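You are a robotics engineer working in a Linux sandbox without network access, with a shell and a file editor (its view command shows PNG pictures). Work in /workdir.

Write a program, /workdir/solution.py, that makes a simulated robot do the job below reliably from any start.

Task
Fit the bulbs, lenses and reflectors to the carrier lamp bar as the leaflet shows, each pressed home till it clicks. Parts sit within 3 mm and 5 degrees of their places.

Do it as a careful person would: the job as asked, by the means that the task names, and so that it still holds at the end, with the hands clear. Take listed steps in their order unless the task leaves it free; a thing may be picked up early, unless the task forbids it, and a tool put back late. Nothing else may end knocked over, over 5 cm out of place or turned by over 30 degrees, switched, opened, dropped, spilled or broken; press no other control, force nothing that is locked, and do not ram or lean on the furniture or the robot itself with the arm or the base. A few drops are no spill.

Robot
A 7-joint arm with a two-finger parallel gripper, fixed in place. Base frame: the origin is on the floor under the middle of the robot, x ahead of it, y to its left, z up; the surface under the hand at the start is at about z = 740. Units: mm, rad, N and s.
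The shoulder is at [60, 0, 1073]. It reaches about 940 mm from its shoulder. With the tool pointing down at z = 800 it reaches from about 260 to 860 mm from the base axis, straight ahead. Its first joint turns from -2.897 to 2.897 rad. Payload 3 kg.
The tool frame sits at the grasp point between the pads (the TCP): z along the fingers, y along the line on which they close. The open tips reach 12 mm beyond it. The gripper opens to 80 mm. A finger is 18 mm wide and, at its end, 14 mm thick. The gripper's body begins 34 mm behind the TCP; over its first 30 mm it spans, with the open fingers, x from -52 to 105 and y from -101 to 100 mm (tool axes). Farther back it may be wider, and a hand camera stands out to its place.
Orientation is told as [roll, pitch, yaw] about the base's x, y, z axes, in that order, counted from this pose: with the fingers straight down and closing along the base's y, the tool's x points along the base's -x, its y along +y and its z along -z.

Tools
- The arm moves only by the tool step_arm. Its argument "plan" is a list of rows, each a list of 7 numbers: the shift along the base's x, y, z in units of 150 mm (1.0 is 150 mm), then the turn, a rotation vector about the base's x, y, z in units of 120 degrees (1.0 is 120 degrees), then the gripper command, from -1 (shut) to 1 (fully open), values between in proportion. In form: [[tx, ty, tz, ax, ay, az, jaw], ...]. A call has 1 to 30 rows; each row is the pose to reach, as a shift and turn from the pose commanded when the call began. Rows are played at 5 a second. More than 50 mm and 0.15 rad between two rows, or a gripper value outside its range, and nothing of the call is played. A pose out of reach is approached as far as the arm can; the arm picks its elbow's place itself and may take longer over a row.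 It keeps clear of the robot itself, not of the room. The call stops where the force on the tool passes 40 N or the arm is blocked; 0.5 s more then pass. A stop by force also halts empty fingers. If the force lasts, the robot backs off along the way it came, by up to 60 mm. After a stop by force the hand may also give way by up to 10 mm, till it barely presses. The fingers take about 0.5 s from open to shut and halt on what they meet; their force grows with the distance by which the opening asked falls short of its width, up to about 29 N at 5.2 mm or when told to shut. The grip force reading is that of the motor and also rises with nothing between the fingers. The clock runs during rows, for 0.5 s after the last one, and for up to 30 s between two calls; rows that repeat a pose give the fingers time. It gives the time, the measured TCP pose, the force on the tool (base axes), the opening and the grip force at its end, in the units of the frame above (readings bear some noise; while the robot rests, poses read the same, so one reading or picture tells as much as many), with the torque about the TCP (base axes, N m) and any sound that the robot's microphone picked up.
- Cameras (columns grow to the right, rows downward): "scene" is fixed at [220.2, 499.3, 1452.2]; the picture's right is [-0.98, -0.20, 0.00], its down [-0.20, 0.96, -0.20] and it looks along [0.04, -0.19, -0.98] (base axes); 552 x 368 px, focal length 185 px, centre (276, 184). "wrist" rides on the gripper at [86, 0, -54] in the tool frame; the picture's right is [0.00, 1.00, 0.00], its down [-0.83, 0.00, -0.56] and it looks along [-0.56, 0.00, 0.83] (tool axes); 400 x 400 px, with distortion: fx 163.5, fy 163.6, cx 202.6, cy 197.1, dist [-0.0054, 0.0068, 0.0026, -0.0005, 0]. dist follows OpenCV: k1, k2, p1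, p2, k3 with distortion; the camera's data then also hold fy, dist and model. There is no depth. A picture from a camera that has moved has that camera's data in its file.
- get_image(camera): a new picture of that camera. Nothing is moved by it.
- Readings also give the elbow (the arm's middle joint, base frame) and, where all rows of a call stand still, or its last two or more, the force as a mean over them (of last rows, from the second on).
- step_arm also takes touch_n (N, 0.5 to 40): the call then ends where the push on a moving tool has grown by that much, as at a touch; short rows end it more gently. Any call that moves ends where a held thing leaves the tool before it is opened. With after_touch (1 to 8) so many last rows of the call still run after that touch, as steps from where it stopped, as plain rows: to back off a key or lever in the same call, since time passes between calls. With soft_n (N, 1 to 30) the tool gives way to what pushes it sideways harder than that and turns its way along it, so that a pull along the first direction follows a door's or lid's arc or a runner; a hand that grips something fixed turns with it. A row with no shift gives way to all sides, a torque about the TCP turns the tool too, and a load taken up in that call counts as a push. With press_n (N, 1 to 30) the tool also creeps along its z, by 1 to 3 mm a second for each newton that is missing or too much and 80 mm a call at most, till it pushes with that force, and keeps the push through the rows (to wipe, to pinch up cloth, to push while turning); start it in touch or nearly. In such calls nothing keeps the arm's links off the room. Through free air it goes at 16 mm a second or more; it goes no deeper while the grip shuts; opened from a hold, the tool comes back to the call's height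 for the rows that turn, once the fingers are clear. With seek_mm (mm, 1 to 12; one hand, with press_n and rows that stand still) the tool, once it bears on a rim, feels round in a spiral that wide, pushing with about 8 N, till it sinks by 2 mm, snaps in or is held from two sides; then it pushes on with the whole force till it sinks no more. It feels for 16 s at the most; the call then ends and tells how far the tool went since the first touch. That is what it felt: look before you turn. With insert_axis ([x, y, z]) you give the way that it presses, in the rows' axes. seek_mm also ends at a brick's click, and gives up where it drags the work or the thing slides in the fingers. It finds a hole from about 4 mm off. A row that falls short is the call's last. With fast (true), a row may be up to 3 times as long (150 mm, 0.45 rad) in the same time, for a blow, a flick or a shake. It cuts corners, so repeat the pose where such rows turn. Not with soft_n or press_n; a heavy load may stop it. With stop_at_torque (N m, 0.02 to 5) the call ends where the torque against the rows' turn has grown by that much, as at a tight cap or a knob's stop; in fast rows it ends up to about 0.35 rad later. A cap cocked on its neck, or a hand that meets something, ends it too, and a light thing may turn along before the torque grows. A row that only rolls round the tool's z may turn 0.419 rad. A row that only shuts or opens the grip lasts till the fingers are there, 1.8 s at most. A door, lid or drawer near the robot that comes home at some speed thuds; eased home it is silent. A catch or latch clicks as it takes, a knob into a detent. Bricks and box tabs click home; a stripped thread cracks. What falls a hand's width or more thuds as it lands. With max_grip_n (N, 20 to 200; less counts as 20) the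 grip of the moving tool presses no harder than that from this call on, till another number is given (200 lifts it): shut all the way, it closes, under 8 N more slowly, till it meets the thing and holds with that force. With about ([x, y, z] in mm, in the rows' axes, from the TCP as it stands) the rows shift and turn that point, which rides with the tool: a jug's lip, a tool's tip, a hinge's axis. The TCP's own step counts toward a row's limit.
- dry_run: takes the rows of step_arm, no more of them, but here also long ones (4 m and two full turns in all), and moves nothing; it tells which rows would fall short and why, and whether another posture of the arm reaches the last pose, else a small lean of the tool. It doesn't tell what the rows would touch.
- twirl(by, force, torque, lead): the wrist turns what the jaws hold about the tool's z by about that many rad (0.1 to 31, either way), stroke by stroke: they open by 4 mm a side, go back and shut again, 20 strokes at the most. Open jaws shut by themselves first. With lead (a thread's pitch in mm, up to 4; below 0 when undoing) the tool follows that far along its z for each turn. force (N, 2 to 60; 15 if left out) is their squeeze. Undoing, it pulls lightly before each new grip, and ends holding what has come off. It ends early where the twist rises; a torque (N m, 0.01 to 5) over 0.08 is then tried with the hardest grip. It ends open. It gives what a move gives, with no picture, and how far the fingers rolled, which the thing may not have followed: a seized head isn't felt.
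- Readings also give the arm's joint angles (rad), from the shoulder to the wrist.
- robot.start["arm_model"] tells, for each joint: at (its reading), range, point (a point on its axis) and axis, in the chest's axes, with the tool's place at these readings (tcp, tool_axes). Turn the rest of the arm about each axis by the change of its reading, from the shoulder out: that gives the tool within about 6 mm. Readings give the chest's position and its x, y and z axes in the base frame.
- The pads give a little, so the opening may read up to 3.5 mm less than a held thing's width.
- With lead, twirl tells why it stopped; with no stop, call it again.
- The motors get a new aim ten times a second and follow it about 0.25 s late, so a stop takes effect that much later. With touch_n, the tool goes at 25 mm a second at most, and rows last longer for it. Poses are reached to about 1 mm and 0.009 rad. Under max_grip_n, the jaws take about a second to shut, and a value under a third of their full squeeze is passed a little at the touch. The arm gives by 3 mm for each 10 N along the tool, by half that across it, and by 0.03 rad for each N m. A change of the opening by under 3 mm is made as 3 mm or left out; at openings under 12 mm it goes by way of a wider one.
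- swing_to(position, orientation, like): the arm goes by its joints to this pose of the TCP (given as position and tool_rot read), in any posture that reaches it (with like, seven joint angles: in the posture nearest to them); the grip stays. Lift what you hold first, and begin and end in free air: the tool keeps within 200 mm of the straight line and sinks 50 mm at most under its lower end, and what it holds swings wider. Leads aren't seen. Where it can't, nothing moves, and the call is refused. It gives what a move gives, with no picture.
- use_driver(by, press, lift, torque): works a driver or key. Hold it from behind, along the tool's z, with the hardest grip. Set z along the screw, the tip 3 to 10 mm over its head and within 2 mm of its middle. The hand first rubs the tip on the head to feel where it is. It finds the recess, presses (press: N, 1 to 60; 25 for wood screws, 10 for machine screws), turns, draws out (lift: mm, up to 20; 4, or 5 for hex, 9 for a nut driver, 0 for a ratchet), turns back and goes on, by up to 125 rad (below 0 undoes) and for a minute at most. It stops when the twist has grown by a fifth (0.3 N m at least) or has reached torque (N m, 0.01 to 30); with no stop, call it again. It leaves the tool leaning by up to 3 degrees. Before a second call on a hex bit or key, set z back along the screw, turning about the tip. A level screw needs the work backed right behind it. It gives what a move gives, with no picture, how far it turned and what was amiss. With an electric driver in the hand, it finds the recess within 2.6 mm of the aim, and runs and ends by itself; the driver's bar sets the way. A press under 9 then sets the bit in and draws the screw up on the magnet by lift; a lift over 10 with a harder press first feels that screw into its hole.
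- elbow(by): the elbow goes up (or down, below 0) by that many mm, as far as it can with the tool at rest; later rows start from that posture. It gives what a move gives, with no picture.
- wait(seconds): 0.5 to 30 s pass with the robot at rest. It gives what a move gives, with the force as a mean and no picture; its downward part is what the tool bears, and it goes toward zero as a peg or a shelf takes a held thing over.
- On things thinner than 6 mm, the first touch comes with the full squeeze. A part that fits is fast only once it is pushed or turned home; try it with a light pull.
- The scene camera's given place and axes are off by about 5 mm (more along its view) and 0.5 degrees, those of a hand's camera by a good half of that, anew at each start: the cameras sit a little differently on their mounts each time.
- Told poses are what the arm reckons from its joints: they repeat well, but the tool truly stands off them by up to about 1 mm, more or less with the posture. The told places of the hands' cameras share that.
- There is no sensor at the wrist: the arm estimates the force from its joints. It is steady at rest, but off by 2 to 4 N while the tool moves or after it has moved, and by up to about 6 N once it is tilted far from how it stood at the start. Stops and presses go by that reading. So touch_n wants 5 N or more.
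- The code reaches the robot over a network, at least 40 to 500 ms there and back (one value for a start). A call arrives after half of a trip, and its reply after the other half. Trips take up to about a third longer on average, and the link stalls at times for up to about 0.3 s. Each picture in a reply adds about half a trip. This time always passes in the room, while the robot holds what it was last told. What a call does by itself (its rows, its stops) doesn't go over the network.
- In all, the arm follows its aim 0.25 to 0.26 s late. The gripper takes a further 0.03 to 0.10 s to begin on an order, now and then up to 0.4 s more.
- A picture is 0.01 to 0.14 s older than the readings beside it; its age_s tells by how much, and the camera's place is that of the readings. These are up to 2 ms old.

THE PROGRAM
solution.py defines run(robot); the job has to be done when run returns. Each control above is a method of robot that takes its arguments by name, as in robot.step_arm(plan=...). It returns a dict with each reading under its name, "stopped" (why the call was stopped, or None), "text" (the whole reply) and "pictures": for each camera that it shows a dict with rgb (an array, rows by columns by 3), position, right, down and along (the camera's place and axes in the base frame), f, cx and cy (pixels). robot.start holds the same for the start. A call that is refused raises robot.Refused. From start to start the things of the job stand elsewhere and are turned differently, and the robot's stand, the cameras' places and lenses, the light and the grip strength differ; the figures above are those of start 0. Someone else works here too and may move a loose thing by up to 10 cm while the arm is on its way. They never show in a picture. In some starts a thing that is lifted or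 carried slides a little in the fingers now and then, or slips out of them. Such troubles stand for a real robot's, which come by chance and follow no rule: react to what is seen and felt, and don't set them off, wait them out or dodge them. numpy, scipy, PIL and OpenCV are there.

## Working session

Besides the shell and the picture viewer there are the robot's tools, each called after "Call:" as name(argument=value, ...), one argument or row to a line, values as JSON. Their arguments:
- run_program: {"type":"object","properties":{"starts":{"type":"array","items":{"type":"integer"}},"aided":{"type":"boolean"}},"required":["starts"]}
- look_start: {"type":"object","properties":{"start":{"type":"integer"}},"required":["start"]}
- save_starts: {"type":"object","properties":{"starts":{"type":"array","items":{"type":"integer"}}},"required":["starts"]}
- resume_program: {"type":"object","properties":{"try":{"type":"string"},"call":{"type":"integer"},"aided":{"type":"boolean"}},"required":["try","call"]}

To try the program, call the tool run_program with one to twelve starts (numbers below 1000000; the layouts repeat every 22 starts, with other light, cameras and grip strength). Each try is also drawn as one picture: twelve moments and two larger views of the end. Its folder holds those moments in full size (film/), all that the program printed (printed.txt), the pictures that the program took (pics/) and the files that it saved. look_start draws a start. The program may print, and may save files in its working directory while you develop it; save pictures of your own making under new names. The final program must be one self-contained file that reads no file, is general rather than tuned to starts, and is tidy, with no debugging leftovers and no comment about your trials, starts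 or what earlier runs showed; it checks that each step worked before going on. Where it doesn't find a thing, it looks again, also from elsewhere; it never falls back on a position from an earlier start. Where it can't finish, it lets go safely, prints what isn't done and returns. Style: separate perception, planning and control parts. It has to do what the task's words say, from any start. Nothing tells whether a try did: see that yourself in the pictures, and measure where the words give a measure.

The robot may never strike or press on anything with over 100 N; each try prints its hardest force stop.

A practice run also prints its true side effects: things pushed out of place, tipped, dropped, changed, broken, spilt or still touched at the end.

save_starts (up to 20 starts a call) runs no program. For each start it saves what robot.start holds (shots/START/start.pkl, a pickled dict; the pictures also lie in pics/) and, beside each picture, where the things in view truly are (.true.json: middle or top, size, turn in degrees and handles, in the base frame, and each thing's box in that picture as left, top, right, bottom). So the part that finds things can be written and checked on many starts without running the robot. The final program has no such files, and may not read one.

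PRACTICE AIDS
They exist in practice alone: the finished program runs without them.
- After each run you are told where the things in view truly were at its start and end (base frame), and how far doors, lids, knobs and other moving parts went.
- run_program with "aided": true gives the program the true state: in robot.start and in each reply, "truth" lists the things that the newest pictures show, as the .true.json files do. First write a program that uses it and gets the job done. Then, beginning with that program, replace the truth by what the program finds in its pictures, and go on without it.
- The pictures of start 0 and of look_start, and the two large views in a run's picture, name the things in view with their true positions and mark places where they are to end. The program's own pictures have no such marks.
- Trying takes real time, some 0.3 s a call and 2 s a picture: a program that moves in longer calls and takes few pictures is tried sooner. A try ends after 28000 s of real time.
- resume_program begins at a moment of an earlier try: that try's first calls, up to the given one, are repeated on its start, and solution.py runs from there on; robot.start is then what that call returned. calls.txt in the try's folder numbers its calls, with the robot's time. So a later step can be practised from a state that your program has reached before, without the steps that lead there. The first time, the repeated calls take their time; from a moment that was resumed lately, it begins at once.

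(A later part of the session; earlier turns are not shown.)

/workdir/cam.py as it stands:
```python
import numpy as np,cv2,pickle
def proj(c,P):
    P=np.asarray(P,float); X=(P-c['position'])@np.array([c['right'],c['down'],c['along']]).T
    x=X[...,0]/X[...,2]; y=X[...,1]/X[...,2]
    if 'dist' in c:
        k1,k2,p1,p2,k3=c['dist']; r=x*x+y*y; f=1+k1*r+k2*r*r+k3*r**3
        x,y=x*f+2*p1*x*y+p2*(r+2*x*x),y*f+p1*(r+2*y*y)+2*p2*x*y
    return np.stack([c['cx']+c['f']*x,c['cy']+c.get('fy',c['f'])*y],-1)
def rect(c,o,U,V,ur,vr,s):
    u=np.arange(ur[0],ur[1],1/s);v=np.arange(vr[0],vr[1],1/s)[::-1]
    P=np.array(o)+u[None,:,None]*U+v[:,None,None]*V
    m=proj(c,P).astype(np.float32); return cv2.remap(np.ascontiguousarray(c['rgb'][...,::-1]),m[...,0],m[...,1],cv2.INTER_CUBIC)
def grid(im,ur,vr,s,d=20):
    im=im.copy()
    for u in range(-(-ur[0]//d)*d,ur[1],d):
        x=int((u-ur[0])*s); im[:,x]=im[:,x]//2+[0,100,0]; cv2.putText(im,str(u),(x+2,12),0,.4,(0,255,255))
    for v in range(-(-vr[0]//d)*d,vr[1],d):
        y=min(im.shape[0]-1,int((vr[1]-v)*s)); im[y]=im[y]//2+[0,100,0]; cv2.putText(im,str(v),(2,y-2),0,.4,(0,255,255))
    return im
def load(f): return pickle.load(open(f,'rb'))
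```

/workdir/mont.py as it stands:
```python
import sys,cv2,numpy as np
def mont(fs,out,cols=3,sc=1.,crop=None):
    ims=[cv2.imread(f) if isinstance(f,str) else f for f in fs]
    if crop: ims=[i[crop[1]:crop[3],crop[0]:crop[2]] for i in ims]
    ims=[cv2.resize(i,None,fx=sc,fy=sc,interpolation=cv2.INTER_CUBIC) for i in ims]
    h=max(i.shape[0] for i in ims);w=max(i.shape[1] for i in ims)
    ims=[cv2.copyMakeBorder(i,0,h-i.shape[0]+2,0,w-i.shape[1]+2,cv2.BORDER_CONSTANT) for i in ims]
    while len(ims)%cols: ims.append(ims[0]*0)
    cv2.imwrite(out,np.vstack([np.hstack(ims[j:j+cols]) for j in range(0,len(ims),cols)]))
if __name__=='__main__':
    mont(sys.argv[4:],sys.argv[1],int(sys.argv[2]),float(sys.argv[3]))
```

Call:
run_program(
  starts=[4,7,8,10,11,12,13,14,17,18],
  aided=true,
)

```text
start 4: the program ran to its end; ended at 40 s after 29 calls; force stops 0; side effects: none; picture: runs/011_start4/film.png
truly, at the start (base frame, mm): carrier lamp bar middle [561.0, 336.0, 759.0], turned -45.0 degrees; small bulb middle [157.0, 591.0, 747.0], turned -47.0 degrees; large bulb middle [378.0, 415.0, 749.0], turned -77.0 degrees; amber bulb middle [661.0, 110.0, 749.0], turned -109.0 degrees; large bulb middle [384.0, 217.0, 749.0], turned -138.0 degrees; amber bulb middle [618.0, 392.0, 749.0], turned -72.0 degrees; round reflector middle [470.0, 611.0, 746.0], turned 93.0 degrees; red lens middle [254.0, 416.0, 765.0], turned 20.0 degrees; amber lens middle [182.0, 485.0, 765.0], turned 142.0 degrees; round reflector middle [854.0, 34.0, 746.0], turned 79.0 degrees; red lens middle [736.0, -22.0, 765.0], turned -127.0 degrees; amber lens middle [649.0, 17.0, 765.0], turned -6.0 degrees; bulb block middle [532.0, 179.0, 747.0], turned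 -45.0 degrees
truly, at the end (base frame, mm): carrier lamp bar middle [561.0, 336.0, 759.0], turned -45.0 degrees; small bulb middle [157.0, 591.0, 747.0], turned -47.0 degrees; large bulb middle [378.0, 415.0, 749.0], turned -77.0 degrees; amber bulb middle [661.0, 110.0, 749.0], turned -109.0 degrees; small bulb middle [815.0, 94.0, 747.0], turned 14.0 degrees; amber bulb middle [618.0, 392.0, 749.0], turned -72.0 degrees; round reflector middle [470.0, 611.0, 746.0], turned 93.0 degrees; red lens middle [254.0, 416.0, 765.0], turned 20.0 degrees; amber lens middle [182.0, 485.0, 765.0], turned 142.0 degrees; round reflector middle [854.0, 34.0, 746.0], turned 79.0 degrees; red lens middle [736.0, -22.0, 765.0], turned -127.0 degrees; amber lens middle [649.0, 17.0, 765.0], turned -6.0 degrees; bulb block middle [532.0, 179.0, 747.0], turned -45.0 degrees; bulb block middle [391.0, 320.0, 747.0], turned -45.0 degrees; leaflet middle [754.0, 471.0, 873.0], turned -40.0 degrees

start 7: the program ran to its end; ended at 47 s after 28 calls; force stops 0; side effects: none; picture: runs/011_start7/film.png
truly, at the start (base frame, mm): carrier lamp bar middle [377.0, 448.0, 759.0], turned -45.0 degrees; small bulb middle [430.0, 538.0, 747.0], turned -86.0 degrees; large bulb middle [332.0, 385.0, 750.0], turned -43.0 degrees; amber bulb middle [147.0, 393.0, 749.0], turned -87.0 degrees; small bulb middle [367.0, 362.0, 747.0], turned 122.0 degrees; large bulb middle [479.0, 482.0, 749.0], turned 95.0 degrees; amber bulb middle [319.0, 240.0, 749.0], turned 109.0 degrees; round reflector middle [163.0, 786.0, 746.0], turned 119.0 degrees; red lens middle [18.0, 594.0, 765.0], turned 108.0 degrees; amber lens middle [-14.0, 772.0, 765.0], turned 64.0 degrees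; round reflector middle [685.0, 245.0, 746.0], turned 53.0 degrees; red lens middle [427.0, 157.0, 765.0], turned -103.0 degrees; amber lens middle [673.0, 132.0, 765.0], turned 133.0 degrees; bulb block middle [214.0, 426.0, 747.0], turned -45.0 degrees
truly, at the end (base frame, mm): carrier lamp bar middle [377.0, 448.0, 759.0], turned -45.0 degrees; small bulb middle [430.0, 538.0, 747.0], turned -86.0 degrees; large bulb middle [332.0, 385.0, 750.0], turned -43.0 degrees; amber bulb middle [147.0, 393.0, 749.0], turned -87.0 degrees; small bulb middle [367.0, 362.0, 747.0], turned 122.0 degrees; large bulb middle [479.0, 482.0, 749.0], turned 95.0 degrees; amber bulb middle [319.0, 240.0, 749.0], turned 109.0 degrees; round reflector middle [163.0, 786.0, 746.0], turned 119.0 degrees; red lens middle [18.0, 594.0, 765.0], turned 108.0 degrees; amber lens middle [-14.0, 772.0, 765.0], turned 64.0 degrees; round reflector middle [685.0, 245.0, 746.0], turned 53.0 degrees; red lens middle [427.0, 157.0, 765.0], turned -103.0 degrees; amber lens middle [673.0, 132.0, 765.0], turned 133.0 degrees; bulb block middle [356.0, 285.0, 747.0], turned -45.0 degrees
it found no way there; nothing moved

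start 8: the program ran to its end; ended at 31 s after 25 calls; force stops 0; side effects: none; picture: runs/011_start8/film.png
truly, at the start (base frame, mm): carrier lamp bar middle [473.0, 335.0, 759.0], turned -44.0 degrees; small bulb middle [490.0, 429.0, 747.0], turned -126.0 degrees; large bulb middle [567.0, 364.0, 749.0], turned -106.0 degrees; amber bulb middle [436.0, 489.0, 749.0], turned -64.0 degrees; small bulb middle [339.0, 205.0, 747.0], turned 150.0 degrees; large bulb middle [679.0, 313.0, 749.0], turned -33.0 degrees; amber bulb middle [750.0, 294.0, 749.0], turned -99.0 degrees; round reflector middle [303.0, 670.0, 746.0], turned 12.0 degrees; red lens middle [138.0, 465.0, 765.0], turned 49.0 degrees; amber lens middle [166.0, 789.0, 765.0], turned 175.0 degrees; round reflector middle [594.0, 30.0, 746.0], turned 121.0 degrees; red lens middle [491.0, 84.0, 765.0], turned -22.0 degrees; amber lens middle [783.0, 104.0, 765.0], turned -111.0 degrees; bulb block middle [285.0, 356.0, 747.0], turned -45.0 degrees; bulb block middle [426.0, 214.0, 747.0], turned -45.0 degrees
truly, at the end (base frame, mm): carrier lamp bar middle [473.0, 335.0, 759.0], turned -44.0 degrees; large bulb middle [679.0, 313.0, 749.0], turned -33.0 degrees; amber bulb middle [750.0, 294.0, 749.0], turned -99.0 degrees; round reflector middle [303.0, 670.0, 746.0], turned 12.0 degrees; red lens middle [138.0, 465.0, 765.0], turned 49.0 degrees; amber lens middle [166.0, 789.0, 765.0], turned 175.0 degrees; round reflector middle [594.0, 30.0, 746.0], turned 121.0 degrees; red lens middle [491.0, 84.0, 765.0], turned -22.0 degrees; amber lens middle [783.0, 104.0, 765.0], turned -111.0 degrees; bulb block middle [426.0, 214.0, 747.0], turned -45.0 degrees

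start 10: the program ran to its end; ended at 34 s after 27 calls; force stops 0; side effects: none; picture: runs/011_start10/film.png
truly, at the start (base frame, mm): carrier lamp bar middle [683.0, -100.0, 759.0], turned -90.0 degrees; small bulb middle [766.0, 192.0, 747.0], turned -115.0 degrees; large bulb middle [491.0, -108.0, 749.0], turned 117.0 degrees; amber bulb middle [605.0, -5.0, 749.0], turned 91.0 degrees; small bulb middle [753.0, -135.0, 747.0], turned 34.0 degrees; large bulb middle [770.0, 22.0, 749.0], turned -168.0 degrees; round reflector middle [485.0, 30.0, 746.0], turned -148.0 degrees; red lens middle [529.0, 224.0, 765.0], turned -87.0 degrees; amber lens middle [701.0, 303.0, 765.0], turned 53.0 degrees; round reflector middle [644.0, -457.0, 746.0], turned -95.0 degrees; red lens middle [475.0, -201.0, 765.0], turned -76.0 degrees; amber lens middle [888.0, -307.0, 765.0], turned -19.0 degrees; bulb block middle [553.0, 0.0, 747.0], turned -90.0 degrees; bulb block middle [553.0, -200.0, 747.0], turned -90.0 degrees
truly, at the end (base frame, mm): carrier lamp bar middle [683.0, -100.0, 759.0], turned -90.0 degrees; small bulb middle [766.0, 192.0, 747.0], turned -115.0 degrees; large bulb middle [491.0, -108.0, 749.0], turned 117.0 degrees; amber bulb middle [605.0, -5.0, 749.0], turned 91.0 degrees; large bulb middle [770.0, 22.0, 749.0], turned -168.0 degrees; round reflector middle [485.0, 30.0, 746.0], turned -148.0 degrees; red lens middle [529.0, 224.0, 765.0], turned -87.0 degrees; amber lens middle [701.0, 303.0, 765.0], turned 53.0 degrees; round reflector middle [644.0, -457.0, 746.0], turned -95.0 degrees; red lens middle [475.0, -201.0, 765.0], turned -76.0 degrees; amber lens middle [888.0, -307.0, 765.0], turned -19.0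 degrees; bulb block middle [553.0, -200.0, 747.0], turned -90.0 degrees; bulb block middle [553.0, 0.0, 747.0], turned -90.0 degrees; leaflet middle [904.0, -11.0, 873.0], turned -90.0 degrees

start 11: the program ran to its end; ended at 37 s after 29 calls; force stops 0; side effects: none; picture: runs/011_start11/film.png
truly, at the start (base frame, mm): carrier lamp bar middle [595.0, 274.0, 759.0], turned -48.0 degrees; small bulb middle [247.0, 573.0, 747.0], turned -77.0 degrees; large bulb middle [567.0, 47.0, 749.0], turned -146.0 degrees; amber bulb middle [688.0, 335.0, 749.0], turned 31.0 degrees; small bulb middle [618.0, 429.0, 747.0], turned 169.0 degrees; large bulb middle [410.0, 193.0, 749.0], turned -41.0 degrees; amber bulb middle [473.0, 135.0, 749.0], turned 115.0 degrees; round reflector middle [397.0, 647.0, 746.0], turned 154.0 degrees; red lens middle [272.0, 402.0, 765.0], turned -142.0 degrees; amber lens middle [371.0, 530.0, 765.0], turned 130.0 degrees; round reflector middle [929.0, 71.0, 746.0], turned 105.0 degrees; red lens middle [812.0, -69.0, 765.0], turned -4.0 degrees; amber lens middle [809.0, 224.0, 765.0], turned 143.0 degrees; bulb block middle [426.0, 285.0, 747.0], turned -45.0 degrees; bulb block middle [568.0, 144.0, 747.0], turned -45.0 degrees; leaflet middle [815.0, 472.0, 873.0], turned -53.0 degrees
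truly, at the end (base frame, mm): carrier lamp bar middle [595.0, 274.0, 759.0], turned -48.0 degrees; large bulb middle [567.0, 47.0, 749.0], turned -146.0 degrees; amber bulb middle [688.0, 335.0, 749.0], turned 31.0 degrees; large bulb middle [410.0, 193.0, 749.0], turned -41.0 degrees; amber bulb middle [473.0, 135.0, 749.0], turned 115.0 degrees; round reflector middle [397.0, 647.0, 746.0], turned 154.0 degrees; red lens middle [272.0, 402.0, 765.0], turned -142.0 degrees; amber lens middle [371.0, 530.0, 765.0], turned 130.0 degrees; round reflector middle [929.0, 71.0, 746.0], turned 105.0 degrees; red lens middle [812.0, -69.0, 765.0], turned -4.0 degrees; amber lens middle [809.0, 224.0, 765.0], turned 143.0 degrees; bulb block middle [568.0, 144.0, 747.0], turned -45.0 degrees; bulb block middle [426.0, 285.0, 747.0], turned -45.0 degrees

start 12: the program ran to its end; ended at 35 s after 31 calls; force stops 0; side effects: none; picture: runs/011_start12/film.png
truly, at the start (base frame, mm): carrier lamp bar middle [554.0, 412.0, 759.0], turned -45.0 degrees; small bulb middle [434.0, 666.0, 747.0], turned -116.0 degrees; large bulb middle [616.0, 69.0, 749.0], turned -57.0 degrees; amber bulb middle [534.0, 588.0, 749.0], turned -165.0 degrees; small bulb middle [463.0, 209.0, 747.0], turned -27.0 degrees; large bulb middle [790.0, 452.0, 749.0], turned 75.0 degrees; amber bulb middle [407.0, 279.0, 749.0], turned 23.0 degrees; round reflector middle [200.0, 455.0, 746.0], turned 63.0 degrees; red lens middle [258.0, 550.0, 765.0], turned 30.0 degrees; amber lens middle [246.0, 715.0, 765.0], turned -113.0 degrees; round reflector middle [718.0, 65.0, 746.0], turned -36.0 degrees; red lens middle [902.0, 177.0, 765.0], turned 29.0 degrees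; amber lens middle [663.0, 157.0, 765.0], turned -37.0 degrees; bulb block middle [532.0, 250.0, 747.0], turned -45.0 degrees
truly, at the end (base frame, mm): carrier lamp bar middle [554.0, 412.0, 759.0], turned -45.0 degrees; small bulb middle [434.0, 666.0, 747.0], turned -116.0 degrees; large bulb middle [616.0, 69.0, 749.0], turned -57.0 degrees; amber bulb middle [534.0, 588.0, 749.0], turned -165.0 degrees; small bulb middle [463.0, 209.0, 747.0], turned -27.0 degrees; large bulb middle [790.0, 452.0, 749.0], turned 75.0 degrees; amber bulb middle [407.0, 279.0, 749.0], turned 23.0 degrees; round reflector middle [200.0, 455.0, 746.0], turned 63.0 degrees; red lens middle [258.0, 550.0, 765.0], turned 30.0 degrees; amber lens middle [246.0, 715.0, 765.0], turned -113.0 degrees; round reflector middle [718.0, 65.0, 746.0], turned -36.0 degrees; red lens middle [902.0, 177.0, 765.0], turned 29.0 degrees; amber lens middle [663.0, 157.0, 765.0], turned -37.0 degrees; bulb block middle [532.0, 250.0, 747.0], turned -45.0 degrees; bulb block middle [391.0, 391.0, 747.0], turned -45.0 degrees

start 13: the program ran to its end; ended at 31 s after 27 calls; force stops 0; side effects: none; picture: runs/011_start13/film.png
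truly, at the start (base frame, mm): carrier lamp bar middle [447.0, 448.0, 759.0], turned -45.0 degrees; small bulb middle [304.0, 487.0, 747.0], turned -143.0 degrees; large bulb middle [387.0, 215.0, 749.0], turned -40.0 degrees; amber bulb middle [250.0, 360.0, 749.0], turned -82.0 degrees; small bulb middle [534.0, 74.0, 747.0], turned -54.0 degrees; large bulb middle [549.0, 208.0, 749.0], turned -85.0 degrees; amber bulb middle [347.0, 248.0, 749.0], turned 113.0 degrees; round reflector middle [161.0, 523.0, 746.0], turned 140.0 degrees; red lens middle [148.0, 764.0, 765.0], turned 173.0 degrees; amber lens middle [365.0, 773.0, 765.0], turned 71.0 degrees; round reflector middle [659.0, 368.0, 746.0], turned -123.0 degrees; red lens middle [903.0, 297.0, 765.0], turned -70.0 degrees; amber lens middle [802.0, 233.0, 765.0], turned 146.0 degrees; bulb block middle [285.0, 426.0, 747.0], turned -45.0 degrees; bulb block middle [426.0, 285.0, 747.0], turned -45.0 degrees
truly, at the end (base frame, mm): carrier lamp bar middle [447.0, 448.0, 759.0], turned -45.0 degrees; large bulb middle [387.0, 215.0, 749.0], turned -40.0 degrees; amber bulb middle [250.0, 360.0, 749.0], turned -82.0 degrees; small bulb middle [534.0, 74.0, 747.0], turned -54.0 degrees; large bulb middle [549.0, 208.0, 749.0], turned -85.0 degrees; amber bulb middle [347.0, 248.0, 749.0], turned 113.0 degrees; round reflector middle [161.0, 523.0, 746.0], turned 140.0 degrees; red lens middle [148.0, 764.0, 765.0], turned 173.0 degrees; amber lens middle [365.0, 773.0, 765.0], turned 71.0 degrees; round reflector middle [659.0, 368.0, 746.0], turned -123.0 degrees; red lens middle [903.0, 297.0, 765.0], turned -70.0 degrees; amber lens middle [802.0, 233.0, 765.0], turned 146.0 degrees; bulb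 block middle [426.0, 285.0, 747.0], turned -45.0 degrees; bulb block middle [285.0, 426.0, 747.0], turned -45.0 degrees

start 14: the program ran to its end; ended at 34 s after 31 calls; force stops 0; side effects: none; picture: runs/011_start14/film.png
truly, at the start (base frame, mm): carrier lamp bar middle [518.0, 448.0, 759.0], turned -45.0 degrees; small bulb middle [246.0, 552.0, 747.0], turned 23.0 degrees; large bulb middle [417.0, 444.0, 749.0], turned -105.0 degrees; amber bulb middle [557.0, 292.0, 749.0], turned -68.0 degrees; large bulb middle [557.0, 562.0, 749.0], turned 136.0 degrees; amber bulb middle [612.0, 112.0, 749.0], turned -169.0 degrees; round reflector middle [388.0, 743.0, 746.0], turned -43.0 degrees; red lens middle [249.0, 426.0, 765.0], turned -35.0 degrees; amber lens middle [242.0, 670.0, 765.0], turned 17.0 degrees; round reflector middle [652.0, 181.0, 746.0], turned 57.0 degrees; red lens middle [832.0, 142.0, 765.0], turned -55.0 degrees; amber lens middle [839.0, 386.0, 765.0], turned -167.0 degrees; bulb block middle [356.0, 426.0, 747.0], turned -45.0 degrees
truly, at the end (base frame, mm): carrier lamp bar middle [518.0, 448.0, 759.0], turned -45.0 degrees; large bulb middle [417.0, 444.0, 749.0], turned -105.0 degrees; amber bulb middle [557.0, 292.0, 749.0], turned -68.0 degrees; small bulb middle [521.0, 170.0, 747.0], turned 24.0 degrees; large bulb middle [557.0, 562.0, 749.0], turned 136.0 degrees; amber bulb middle [612.0, 112.0, 749.0], turned -169.0 degrees; round reflector middle [388.0, 743.0, 746.0], turned -43.0 degrees; red lens middle [249.0, 426.0, 765.0], turned -35.0 degrees; amber lens middle [242.0, 670.0, 765.0], turned 17.0 degrees; round reflector middle [652.0, 181.0, 746.0], turned 57.0 degrees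; red lens middle [832.0, 142.0, 765.0], turned -55.0 degrees; amber lens middle [839.0, 386.0, 765.0], turned -167.0 degrees; bulb block middle [497.0, 285.0, 747.0], turned -45.0 degrees; bulb block middle [356.0, 426.0, 747.0], turned -45.0 degrees

start 17: the program ran to its end; ended at 34 s after 31 calls; force stops 0; side effects: none; picture: runs/011_start17/film.png
truly, at the start (base frame, mm): carrier lamp bar middle [500.0, 391.0, 759.0], turned 136.0 degrees; small bulb middle [530.0, 689.0, 747.0], turned 91.0 degrees; large bulb middle [447.0, 308.0, 749.0], turned -137.0 degrees; small bulb middle [432.0, 183.0, 747.0], turned 68.0 degrees; large bulb middle [284.0, 309.0, 749.0], turned -90.0 degrees; amber bulb middle [371.0, 241.0, 749.0], turned 37.0 degrees; round reflector middle [446.0, 770.0, 746.0], turned -85.0 degrees; red lens middle [178.0, 605.0, 765.0], turned 131.0 degrees; amber lens middle [246.0, 365.0, 765.0], turned 45.0 degrees; round reflector middle [605.0, 93.0, 746.0], turned 56.0 degrees; red lens middle [656.0, 6.0, 765.0], turned -97.0 degrees; amber lens middle [784.0, 127.0, 765.0], turned -12.0 degrees; bulb block middle [356.0, 356.0, 747.0], turned -45.0 degrees; bulb block middle [497.0, 214.0, 747.0], turned -45.0 degrees; leaflet middle [786.0, 462.0, 873.0], turned -56.0 degrees
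truly, at the end (base frame, mm): carrier lamp bar middle [500.0, 391.0, 759.0], turned 136.0 degrees; small bulb middle [432.0, 183.0, 747.0], turned 68.0 degrees; amber bulb middle [371.0, 241.0, 749.0], turned 37.0 degrees; round reflector middle [446.0, 770.0, 746.0], turned -85.0 degrees; red lens middle [178.0, 605.0, 765.0], turned 131.0 degrees; amber lens middle [246.0, 365.0, 765.0], turned 45.0 degrees; round reflector middle [605.0, 93.0, 746.0], turned 56.0 degrees; red lens middle [656.0, 6.0, 765.0], turned -97.0 degrees; amber lens middle [784.0, 127.0, 765.0], turned -12.0 degrees; bulb block middle [497.0, 214.0, 747.0], turned -45.0 degrees; bulb block middle [356.0, 356.0, 747.0], turned -45.0 degrees; leaflet middle [786.0, 462.0, 873.0], turned -56.0 degrees

start 18: the program ran to its end; ended at 35 s after 31 calls; force stops 0; side effects: none; picture: runs/011_start18/film.png
truly, at the start (base frame, mm): carrier lamp bar middle [543.0, 376.0, 759.0], turned 132.0 degrees; small bulb middle [359.0, 236.0, 747.0], turned 52.0 degrees; large bulb middle [588.0, 174.0, 749.0], turned 168.0 degrees; amber bulb middle [440.0, 183.0, 749.0], turned -97.0 degrees; large bulb middle [590.0, 91.0, 749.0], turned -75.0 degrees; amber bulb middle [499.0, 100.0, 749.0], turned 38.0 degrees; round reflector middle [278.0, 597.0, 746.0], turned 44.0 degrees; red lens middle [194.0, 485.0, 765.0], turned -144.0 degrees; amber lens middle [214.0, 670.0, 765.0], turned 132.0 degrees; round reflector middle [826.0, 12.0, 746.0], turned 48.0 degrees; red lens middle [900.0, 117.0, 765.0], turned 53.0 degrees; amber lens middle [664.0, 51.0, 765.0], turned -60.0 degrees; bulb block middle [356.0, 356.0, 747.0], turned -45.0 degrees; bulb block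 middle [497.0, 214.0, 747.0], turned -45.0 degrees
truly, at the end (base frame, mm): carrier lamp bar middle [543.0, 376.0, 759.0], turned 132.0 degrees; large bulb middle [588.0, 174.0, 749.0], turned 168.0 degrees; amber bulb middle [440.0, 183.0, 749.0], turned -97.0 degrees; small bulb middle [623.0, 133.0, 747.0], turned -112.0 degrees; large bulb middle [590.0, 91.0, 749.0], turned -75.0 degrees; amber bulb middle [499.0, 100.0, 749.0], turned 38.0 degrees; round reflector middle [278.0, 597.0, 746.0], turned 44.0 degrees; red lens middle [194.0, 485.0, 765.0], turned -144.0 degrees; amber lens middle [214.0, 670.0, 765.0], turned 132.0 degrees; round reflector middle [826.0, 12.0, 746.0], turned 48.0 degrees; red lens middle [900.0, 117.0, 765.0], turned 53.0 degrees; amber lens middle [664.0, 51.0, 765.0], turned -60.0 degrees; bulb block middle [497.0, 214.0, 747.0], turned -45.0 degrees; bulb block middle [356.0, 356.0, 747.0], turned -45.0 degrees; leaflet middle [600.0, 625.0, 873.0], turned -42.0 degrees
```

```bash
cd /workdir; python3 -c "
from mont import *
import glob
f=[]
for s in (1,6,7,10,13,14): f+=sorted(glob.glob(f'runs/01[01]_start{s}/p_*survey.png'))
mont([cv2.imread(x)[332::-1,::-1] for x in f],'v/b.png',4,.85)
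"
```

```text
(no output)
```

View /workdir/v/b.png

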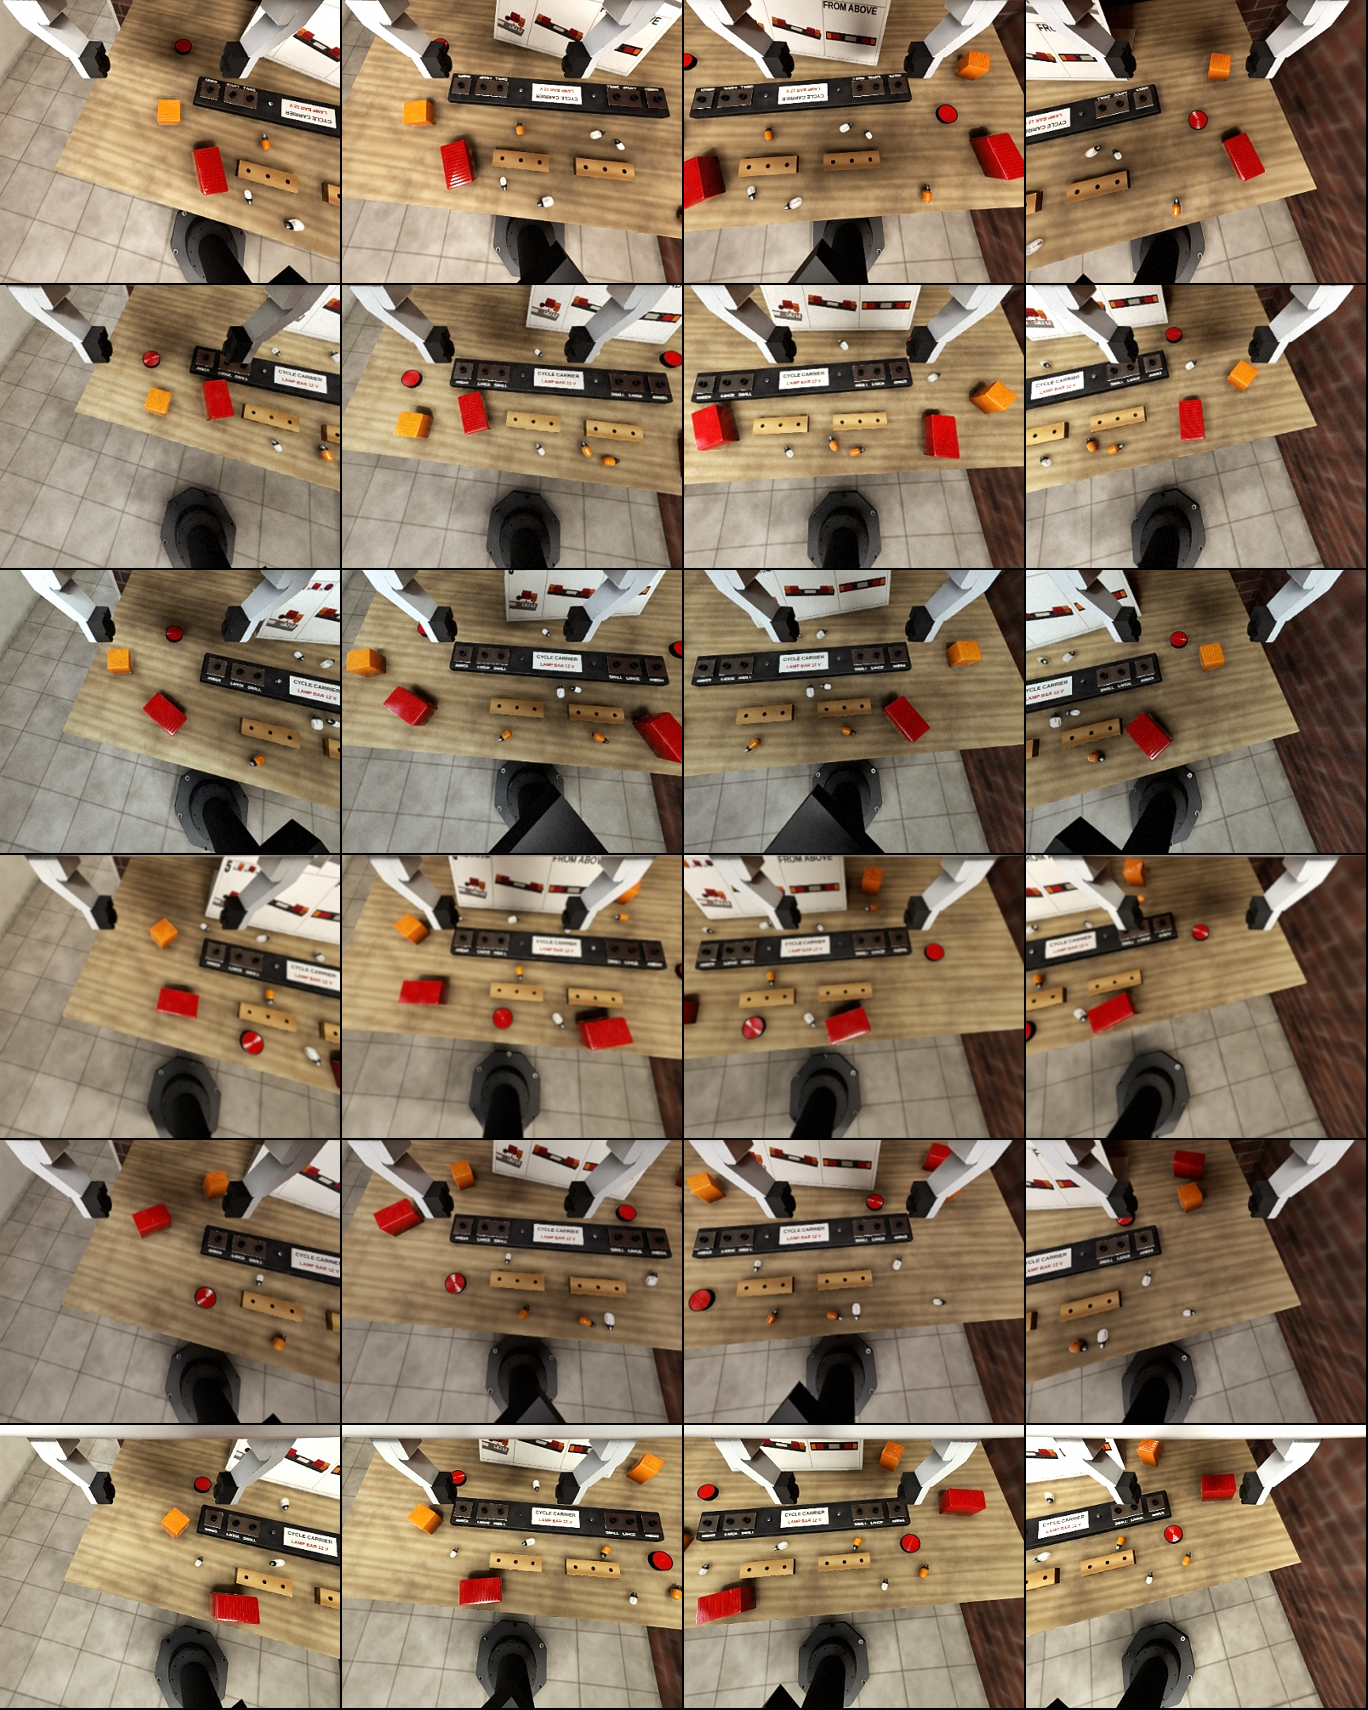

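```bash
cd /workdir
cat > col.py <<'E'
from cam import *
import glob
for d in sorted(glob.glob('runs/01[01]_start*')):
    fs=sorted(glob.glob(d+'/p_*.pkl'))
    if not fs: continue
    out={}
    for f in fs:
        c=load(f); im=c['rgb'].astype(float)+4
        L=np.dstack([np.log(im[...,0]/im[...,1]),np.log(im[...,1]/im[...,2]),np.log(im.mean(2))])
        b=[x for x in c['truth'] if 'carrier' in x['name']]
        if 'survey' not in f: continue
        w=(L[...,1]>.2)&(L[...,1]<.8)&(L[...,0]>.03)&(L[...,0]<.45); wood=np.median(L[w],0); out.setdefault('wood',[]).append(wood)
        for x in c['truth']:
            p=np.array(x['centre'],float); n=x['name']
            if n=='leaflet': continue
            if 'carrier' in n: p[2]=764; a=np.radians(x['yaw']); p[:2]+=20*np.array([-np.sin(a),np.cos(a)]); n='label'
            if 'block' in n: a=np.radians(x['yaw']); p[:2]+=22*np.array([np.cos(a),np.sin(a)]); p[2]=754
            u,v=proj(c,p).round().astype(int)
            if 5<u<395 and 5<v<230:
                P=L[v-1:v+2,u-1:u+2].reshape(-1,3)
                if 'bulb' in n and 'block' not in n:
                    P=L[v-4:v+5,u-4:u+5].reshape(-1,3); P=P[np.argsort(-(P[:,2]*1+(P[:,1]+P[:,0])*(1 if 'amber' in n else -1)))[:12]]
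                out.setdefault(n,[]).append(np.median(P,0)-wood)
    print(d[8:].ljust(9),' '.join('%s%s'%(k[:7],np.median(out[k],0).round(2).tolist()) for k in('wood','label','large bulb','amber bulb','amber lens','red lens','bulb block') if k in out).replace(', ',','))
E
python3 col.py
```

```text
_start0   wood[0.22,0.33,4.66] label[-0.2,-0.3,0.69] large b[-0.19,-0.3,0.73] red len[2.67,-0.14,-0.49] bulb bl[0.1,0.22,0.06]
_start1   wood[0.23,0.35,4.85] label[-0.2,-0.3,0.6] large b[-0.22,-0.31,0.71] amber b[0.45,1.47,-0.08] amber l[0.26,1.75,0.07] red len[2.41,-0.1,-0.63] bulb bl[0.14,0.22,-0.06]
_start3   wood[0.21,0.35,4.86] label[-0.2,-0.31,0.52] large b[-0.16,-0.29,0.58] amber b[0.21,1.01,0.15] amber l[0.26,1.52,0.02] red len[2.51,-0.08,-0.54] bulb bl[0.03,0.18,0.22]
_start5   wood[0.19,0.33,4.8] label[-0.19,-0.28,0.41] large b[-0.17,-0.3,0.62] amber b[0.32,0.88,0.03] amber l[0.34,1.81,0.08] red len[2.44,-0.06,-0.51] bulb bl[0.05,0.2,0.17]
_start6   wood[0.17,0.32,4.88] label[-0.18,-0.3,-0.95] large b[-0.16,-0.3,0.53] amber b[0.35,0.87,-0.09] amber l[0.31,1.52,0.08] red len[2.49,-0.1,-0.52] bulb bl[0.04,0.18,0.17]
_start10  wood[0.2,0.36,4.8] label[-0.17,-0.3,0.57] large b[-0.18,-0.31,0.6] amber b[0.36,1.41,0.03] red len[2.5,-0.12,-0.54] bulb bl[0.06,0.2,0.11]
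_start11  wood[0.2,0.32,4.87] label[-0.17,-0.29,0.57] large b[-0.19,-0.29,0.6] amber b[0.3,1.0,0.08] amber l[0.34,1.78,0.08] red len[2.56,-0.22,-0.61] bulb bl[0.05,0.19,0.17]
_start12  wood[0.17,0.3,4.78] label[-0.17,-0.28,0.61] large b[-0.18,-0.29,0.67] amber b[0.37,1.41,-0.1] amber l[0.4,1.85,0.0] red len[1.92,-0.19,-0.46] bulb bl[0.05,0.18,0.17]
_start13  wood[0.22,0.32,4.64] label[-0.17,-0.28,-0.46] large b[-0.18,-0.29,0.66] amber b[0.54,1.13,-0.38] bulb bl[0.12,0.24,0.03]
_start14  wood[0.17,0.34,4.93] label[-0.18,-0.32,0.64] large b[-0.17,-0.31,0.61] amber b[0.31,1.36,0.05] amber l[0.32,1.63,0.01] red len[2.53,-0.11,-0.64] bulb bl[0.04,0.17,0.19]
_start17  wood[0.21,0.34,4.74] label[-0.18,-0.29,0.51] large b[-0.18,-0.3,0.61] amber b[0.42,1.42,-0.14] amber l[0.53,1.73,-0.16] red len[2.54,-0.05,-0.52] bulb bl[0.08,0.21,0.07]
_start18  wood[0.17,0.3,4.81] label[-0.17,-0.28,0.41] large b[-0.18,-0.29,0.67] amber b[0.36,1.26,0.01] amber l[0.4,1.68,0.06] red len[2.16,-0.16,-0.6] bulb bl[0.09,0.2,0.1]
_start4   wood[0.19,0.32,4.77] label[-0.19,-0.3,0.68] large b[-0.19,-0.31,0.71] amber b[0.34,1.15,0.09] amber l[0.42,1.68,0.06] red len[2.72,-0.21,-0.59] bulb bl[0.07,0.2,0.16]
_start7   wood[0.16,0.31,4.66] label[-0.2,-0.3,0.84] large b[-0.19,-0.3,0.74] amber b[0.44,1.19,-0.1] amber l[0.31,1.58,0.22] red len[2.68,-0.23,-0.53] bulb bl[0.13,0.24,-0.06]
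_start8   wood[0.22,0.34,4.62] label[-0.19,-0.28,0.82] large b[-0.18,-0.3,0.7] red len[2.62,-0.18,-0.57] bulb bl[0.13,0.25,0.03]
```

```bash
cd /workdir && ls -la . dev runs v | head -150
```

```text
.:
total 72
drwxr-xr-x  8 agent agent 4096 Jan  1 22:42 .
drwxr-xr-x 22 root  root  4096 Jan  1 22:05 ..
-rw-r--r--  1 agent agent 1104 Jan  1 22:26 cam.py
-rw-r--r--  1 agent agent 1485 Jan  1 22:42 col.py
drwxr-xr-x  2 agent agent 4096 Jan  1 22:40 dev
-rw-r--r--  1 agent agent 4363 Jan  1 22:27 fitbar.py
-rw-r--r--  1 agent agent 1274 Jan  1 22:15 lay.py
-rw-r--r--  1 agent agent  681 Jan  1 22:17 mont.py
drwxr-xr-x  2 agent agent 4096 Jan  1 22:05 pics
-rw-r--r--  1 agent agent 1016 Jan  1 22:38 reach.py
drwxr-xr-x 25 agent agent 4096 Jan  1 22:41 runs
drwxr-xr-x 42 agent agent 4096 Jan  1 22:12 shots
-rw-r--r--  1 agent agent 7060 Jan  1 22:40 solution.py
drwxr-xr-x  3 agent agent 4096 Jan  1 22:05 start0
drwxr-xr-x  2 agent agent 4096 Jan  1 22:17 v

dev:
total 44
drwxr-xr-x 2 agent agent 4096 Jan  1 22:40 .
drwxr-xr-x 8 agent agent 4096 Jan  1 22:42 ..
-rw-r--r-- 1 agent agent 3199 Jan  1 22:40 base.py
-rw-r--r-- 1 agent agent 1254 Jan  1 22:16 e1.py
-rw-r--r-- 1 agent agent  937 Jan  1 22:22 e2.py
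-rw-r--r-- 1 agent agent 1562 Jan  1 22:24 e3.py
-rw-r--r-- 1 agent agent 1189 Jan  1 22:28 e4.py
-rw-r--r-- 1 agent agent 1644 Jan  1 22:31 e5.py
-rw-r--r-- 1 agent agent 1350 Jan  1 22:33 e6.py
-rw-r--r-- 1 agent agent 1478 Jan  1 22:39 e7.py
-rw-r--r-- 1 agent agent 2383 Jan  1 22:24 kin.py

runs:
total 100
drwxr-xr-x 25 agent agent 4096 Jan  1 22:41 .
drwxr-xr-x  8 agent agent 4096 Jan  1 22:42 ..
drwxr-xr-x  3 agent agent 4096 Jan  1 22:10 002_start1
drwxr-xr-x  4 agent agent 4096 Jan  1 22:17 004_start24
drwxr-xr-x  4 agent agent 4096 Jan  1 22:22 005_start2
drwxr-xr-x  4 agent agent 4096 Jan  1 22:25 006_start2
drwxr-xr-x  4 agent agent 4096 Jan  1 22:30 007_start2
drwxr-xr-x  4 agent agent 4096 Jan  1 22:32 008_start2
drwxr-xr-x  4 agent agent 4096 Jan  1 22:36 009_start2
drwxr-xr-x  4 agent agent 4096 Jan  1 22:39 010_start0
drwxr-xr-x  4 agent agent 4096 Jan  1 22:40 010_start1
drwxr-xr-x  4 agent agent 4096 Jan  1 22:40 010_start3
drwxr-xr-x  4 agent agent 4096 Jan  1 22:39 010_start4
drwxr-xr-x  4 agent agent 4096 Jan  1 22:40 010_start5
drwxr-xr-x  4 agent agent 4096 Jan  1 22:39 010_start6
drwxr-xr-x  4 agent agent 4096 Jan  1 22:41 011_start10
drwxr-xr-x  4 agent agent 4096 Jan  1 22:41 011_start11
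drwxr-xr-x  4 agent agent 4096 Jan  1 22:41 011_start12
drwxr-xr-x  4 agent agent 4096 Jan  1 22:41 011_start13
drwxr-xr-x  4 agent agent 4096 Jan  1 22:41 011_start14
drwxr-xr-x  4 agent agent 4096 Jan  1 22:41 011_start17
drwxr-xr-x  4 agent agent 4096 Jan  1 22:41 011_start18
drwxr-xr-x  4 agent agent 4096 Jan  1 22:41 011_start4
drwxr-xr-x  4 agent agent 4096 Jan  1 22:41 011_start7
drwxr-xr-x  4 agent agent 4096 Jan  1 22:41 011_start8

v:
total 18020
drwxr-xr-x 2 agent agent    4096 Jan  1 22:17 .
drwxr-xr-x 8 agent agent    4096 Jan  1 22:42 ..
-rw-r--r-- 1 agent agent 1460600 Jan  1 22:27 a.png
-rw-r--r-- 1 agent agent 3867648 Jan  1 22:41 b.png
-rw-r--r-- 1 agent agent 3916801 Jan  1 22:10 m0.png
-rw-r--r-- 1 agent agent 3919755 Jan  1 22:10 m12.png
-rw-r--r-- 1 agent agent 1244203 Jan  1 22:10 m18.png
-rw-r--r-- 1 agent agent 4024259 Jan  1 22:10 m6.png
```

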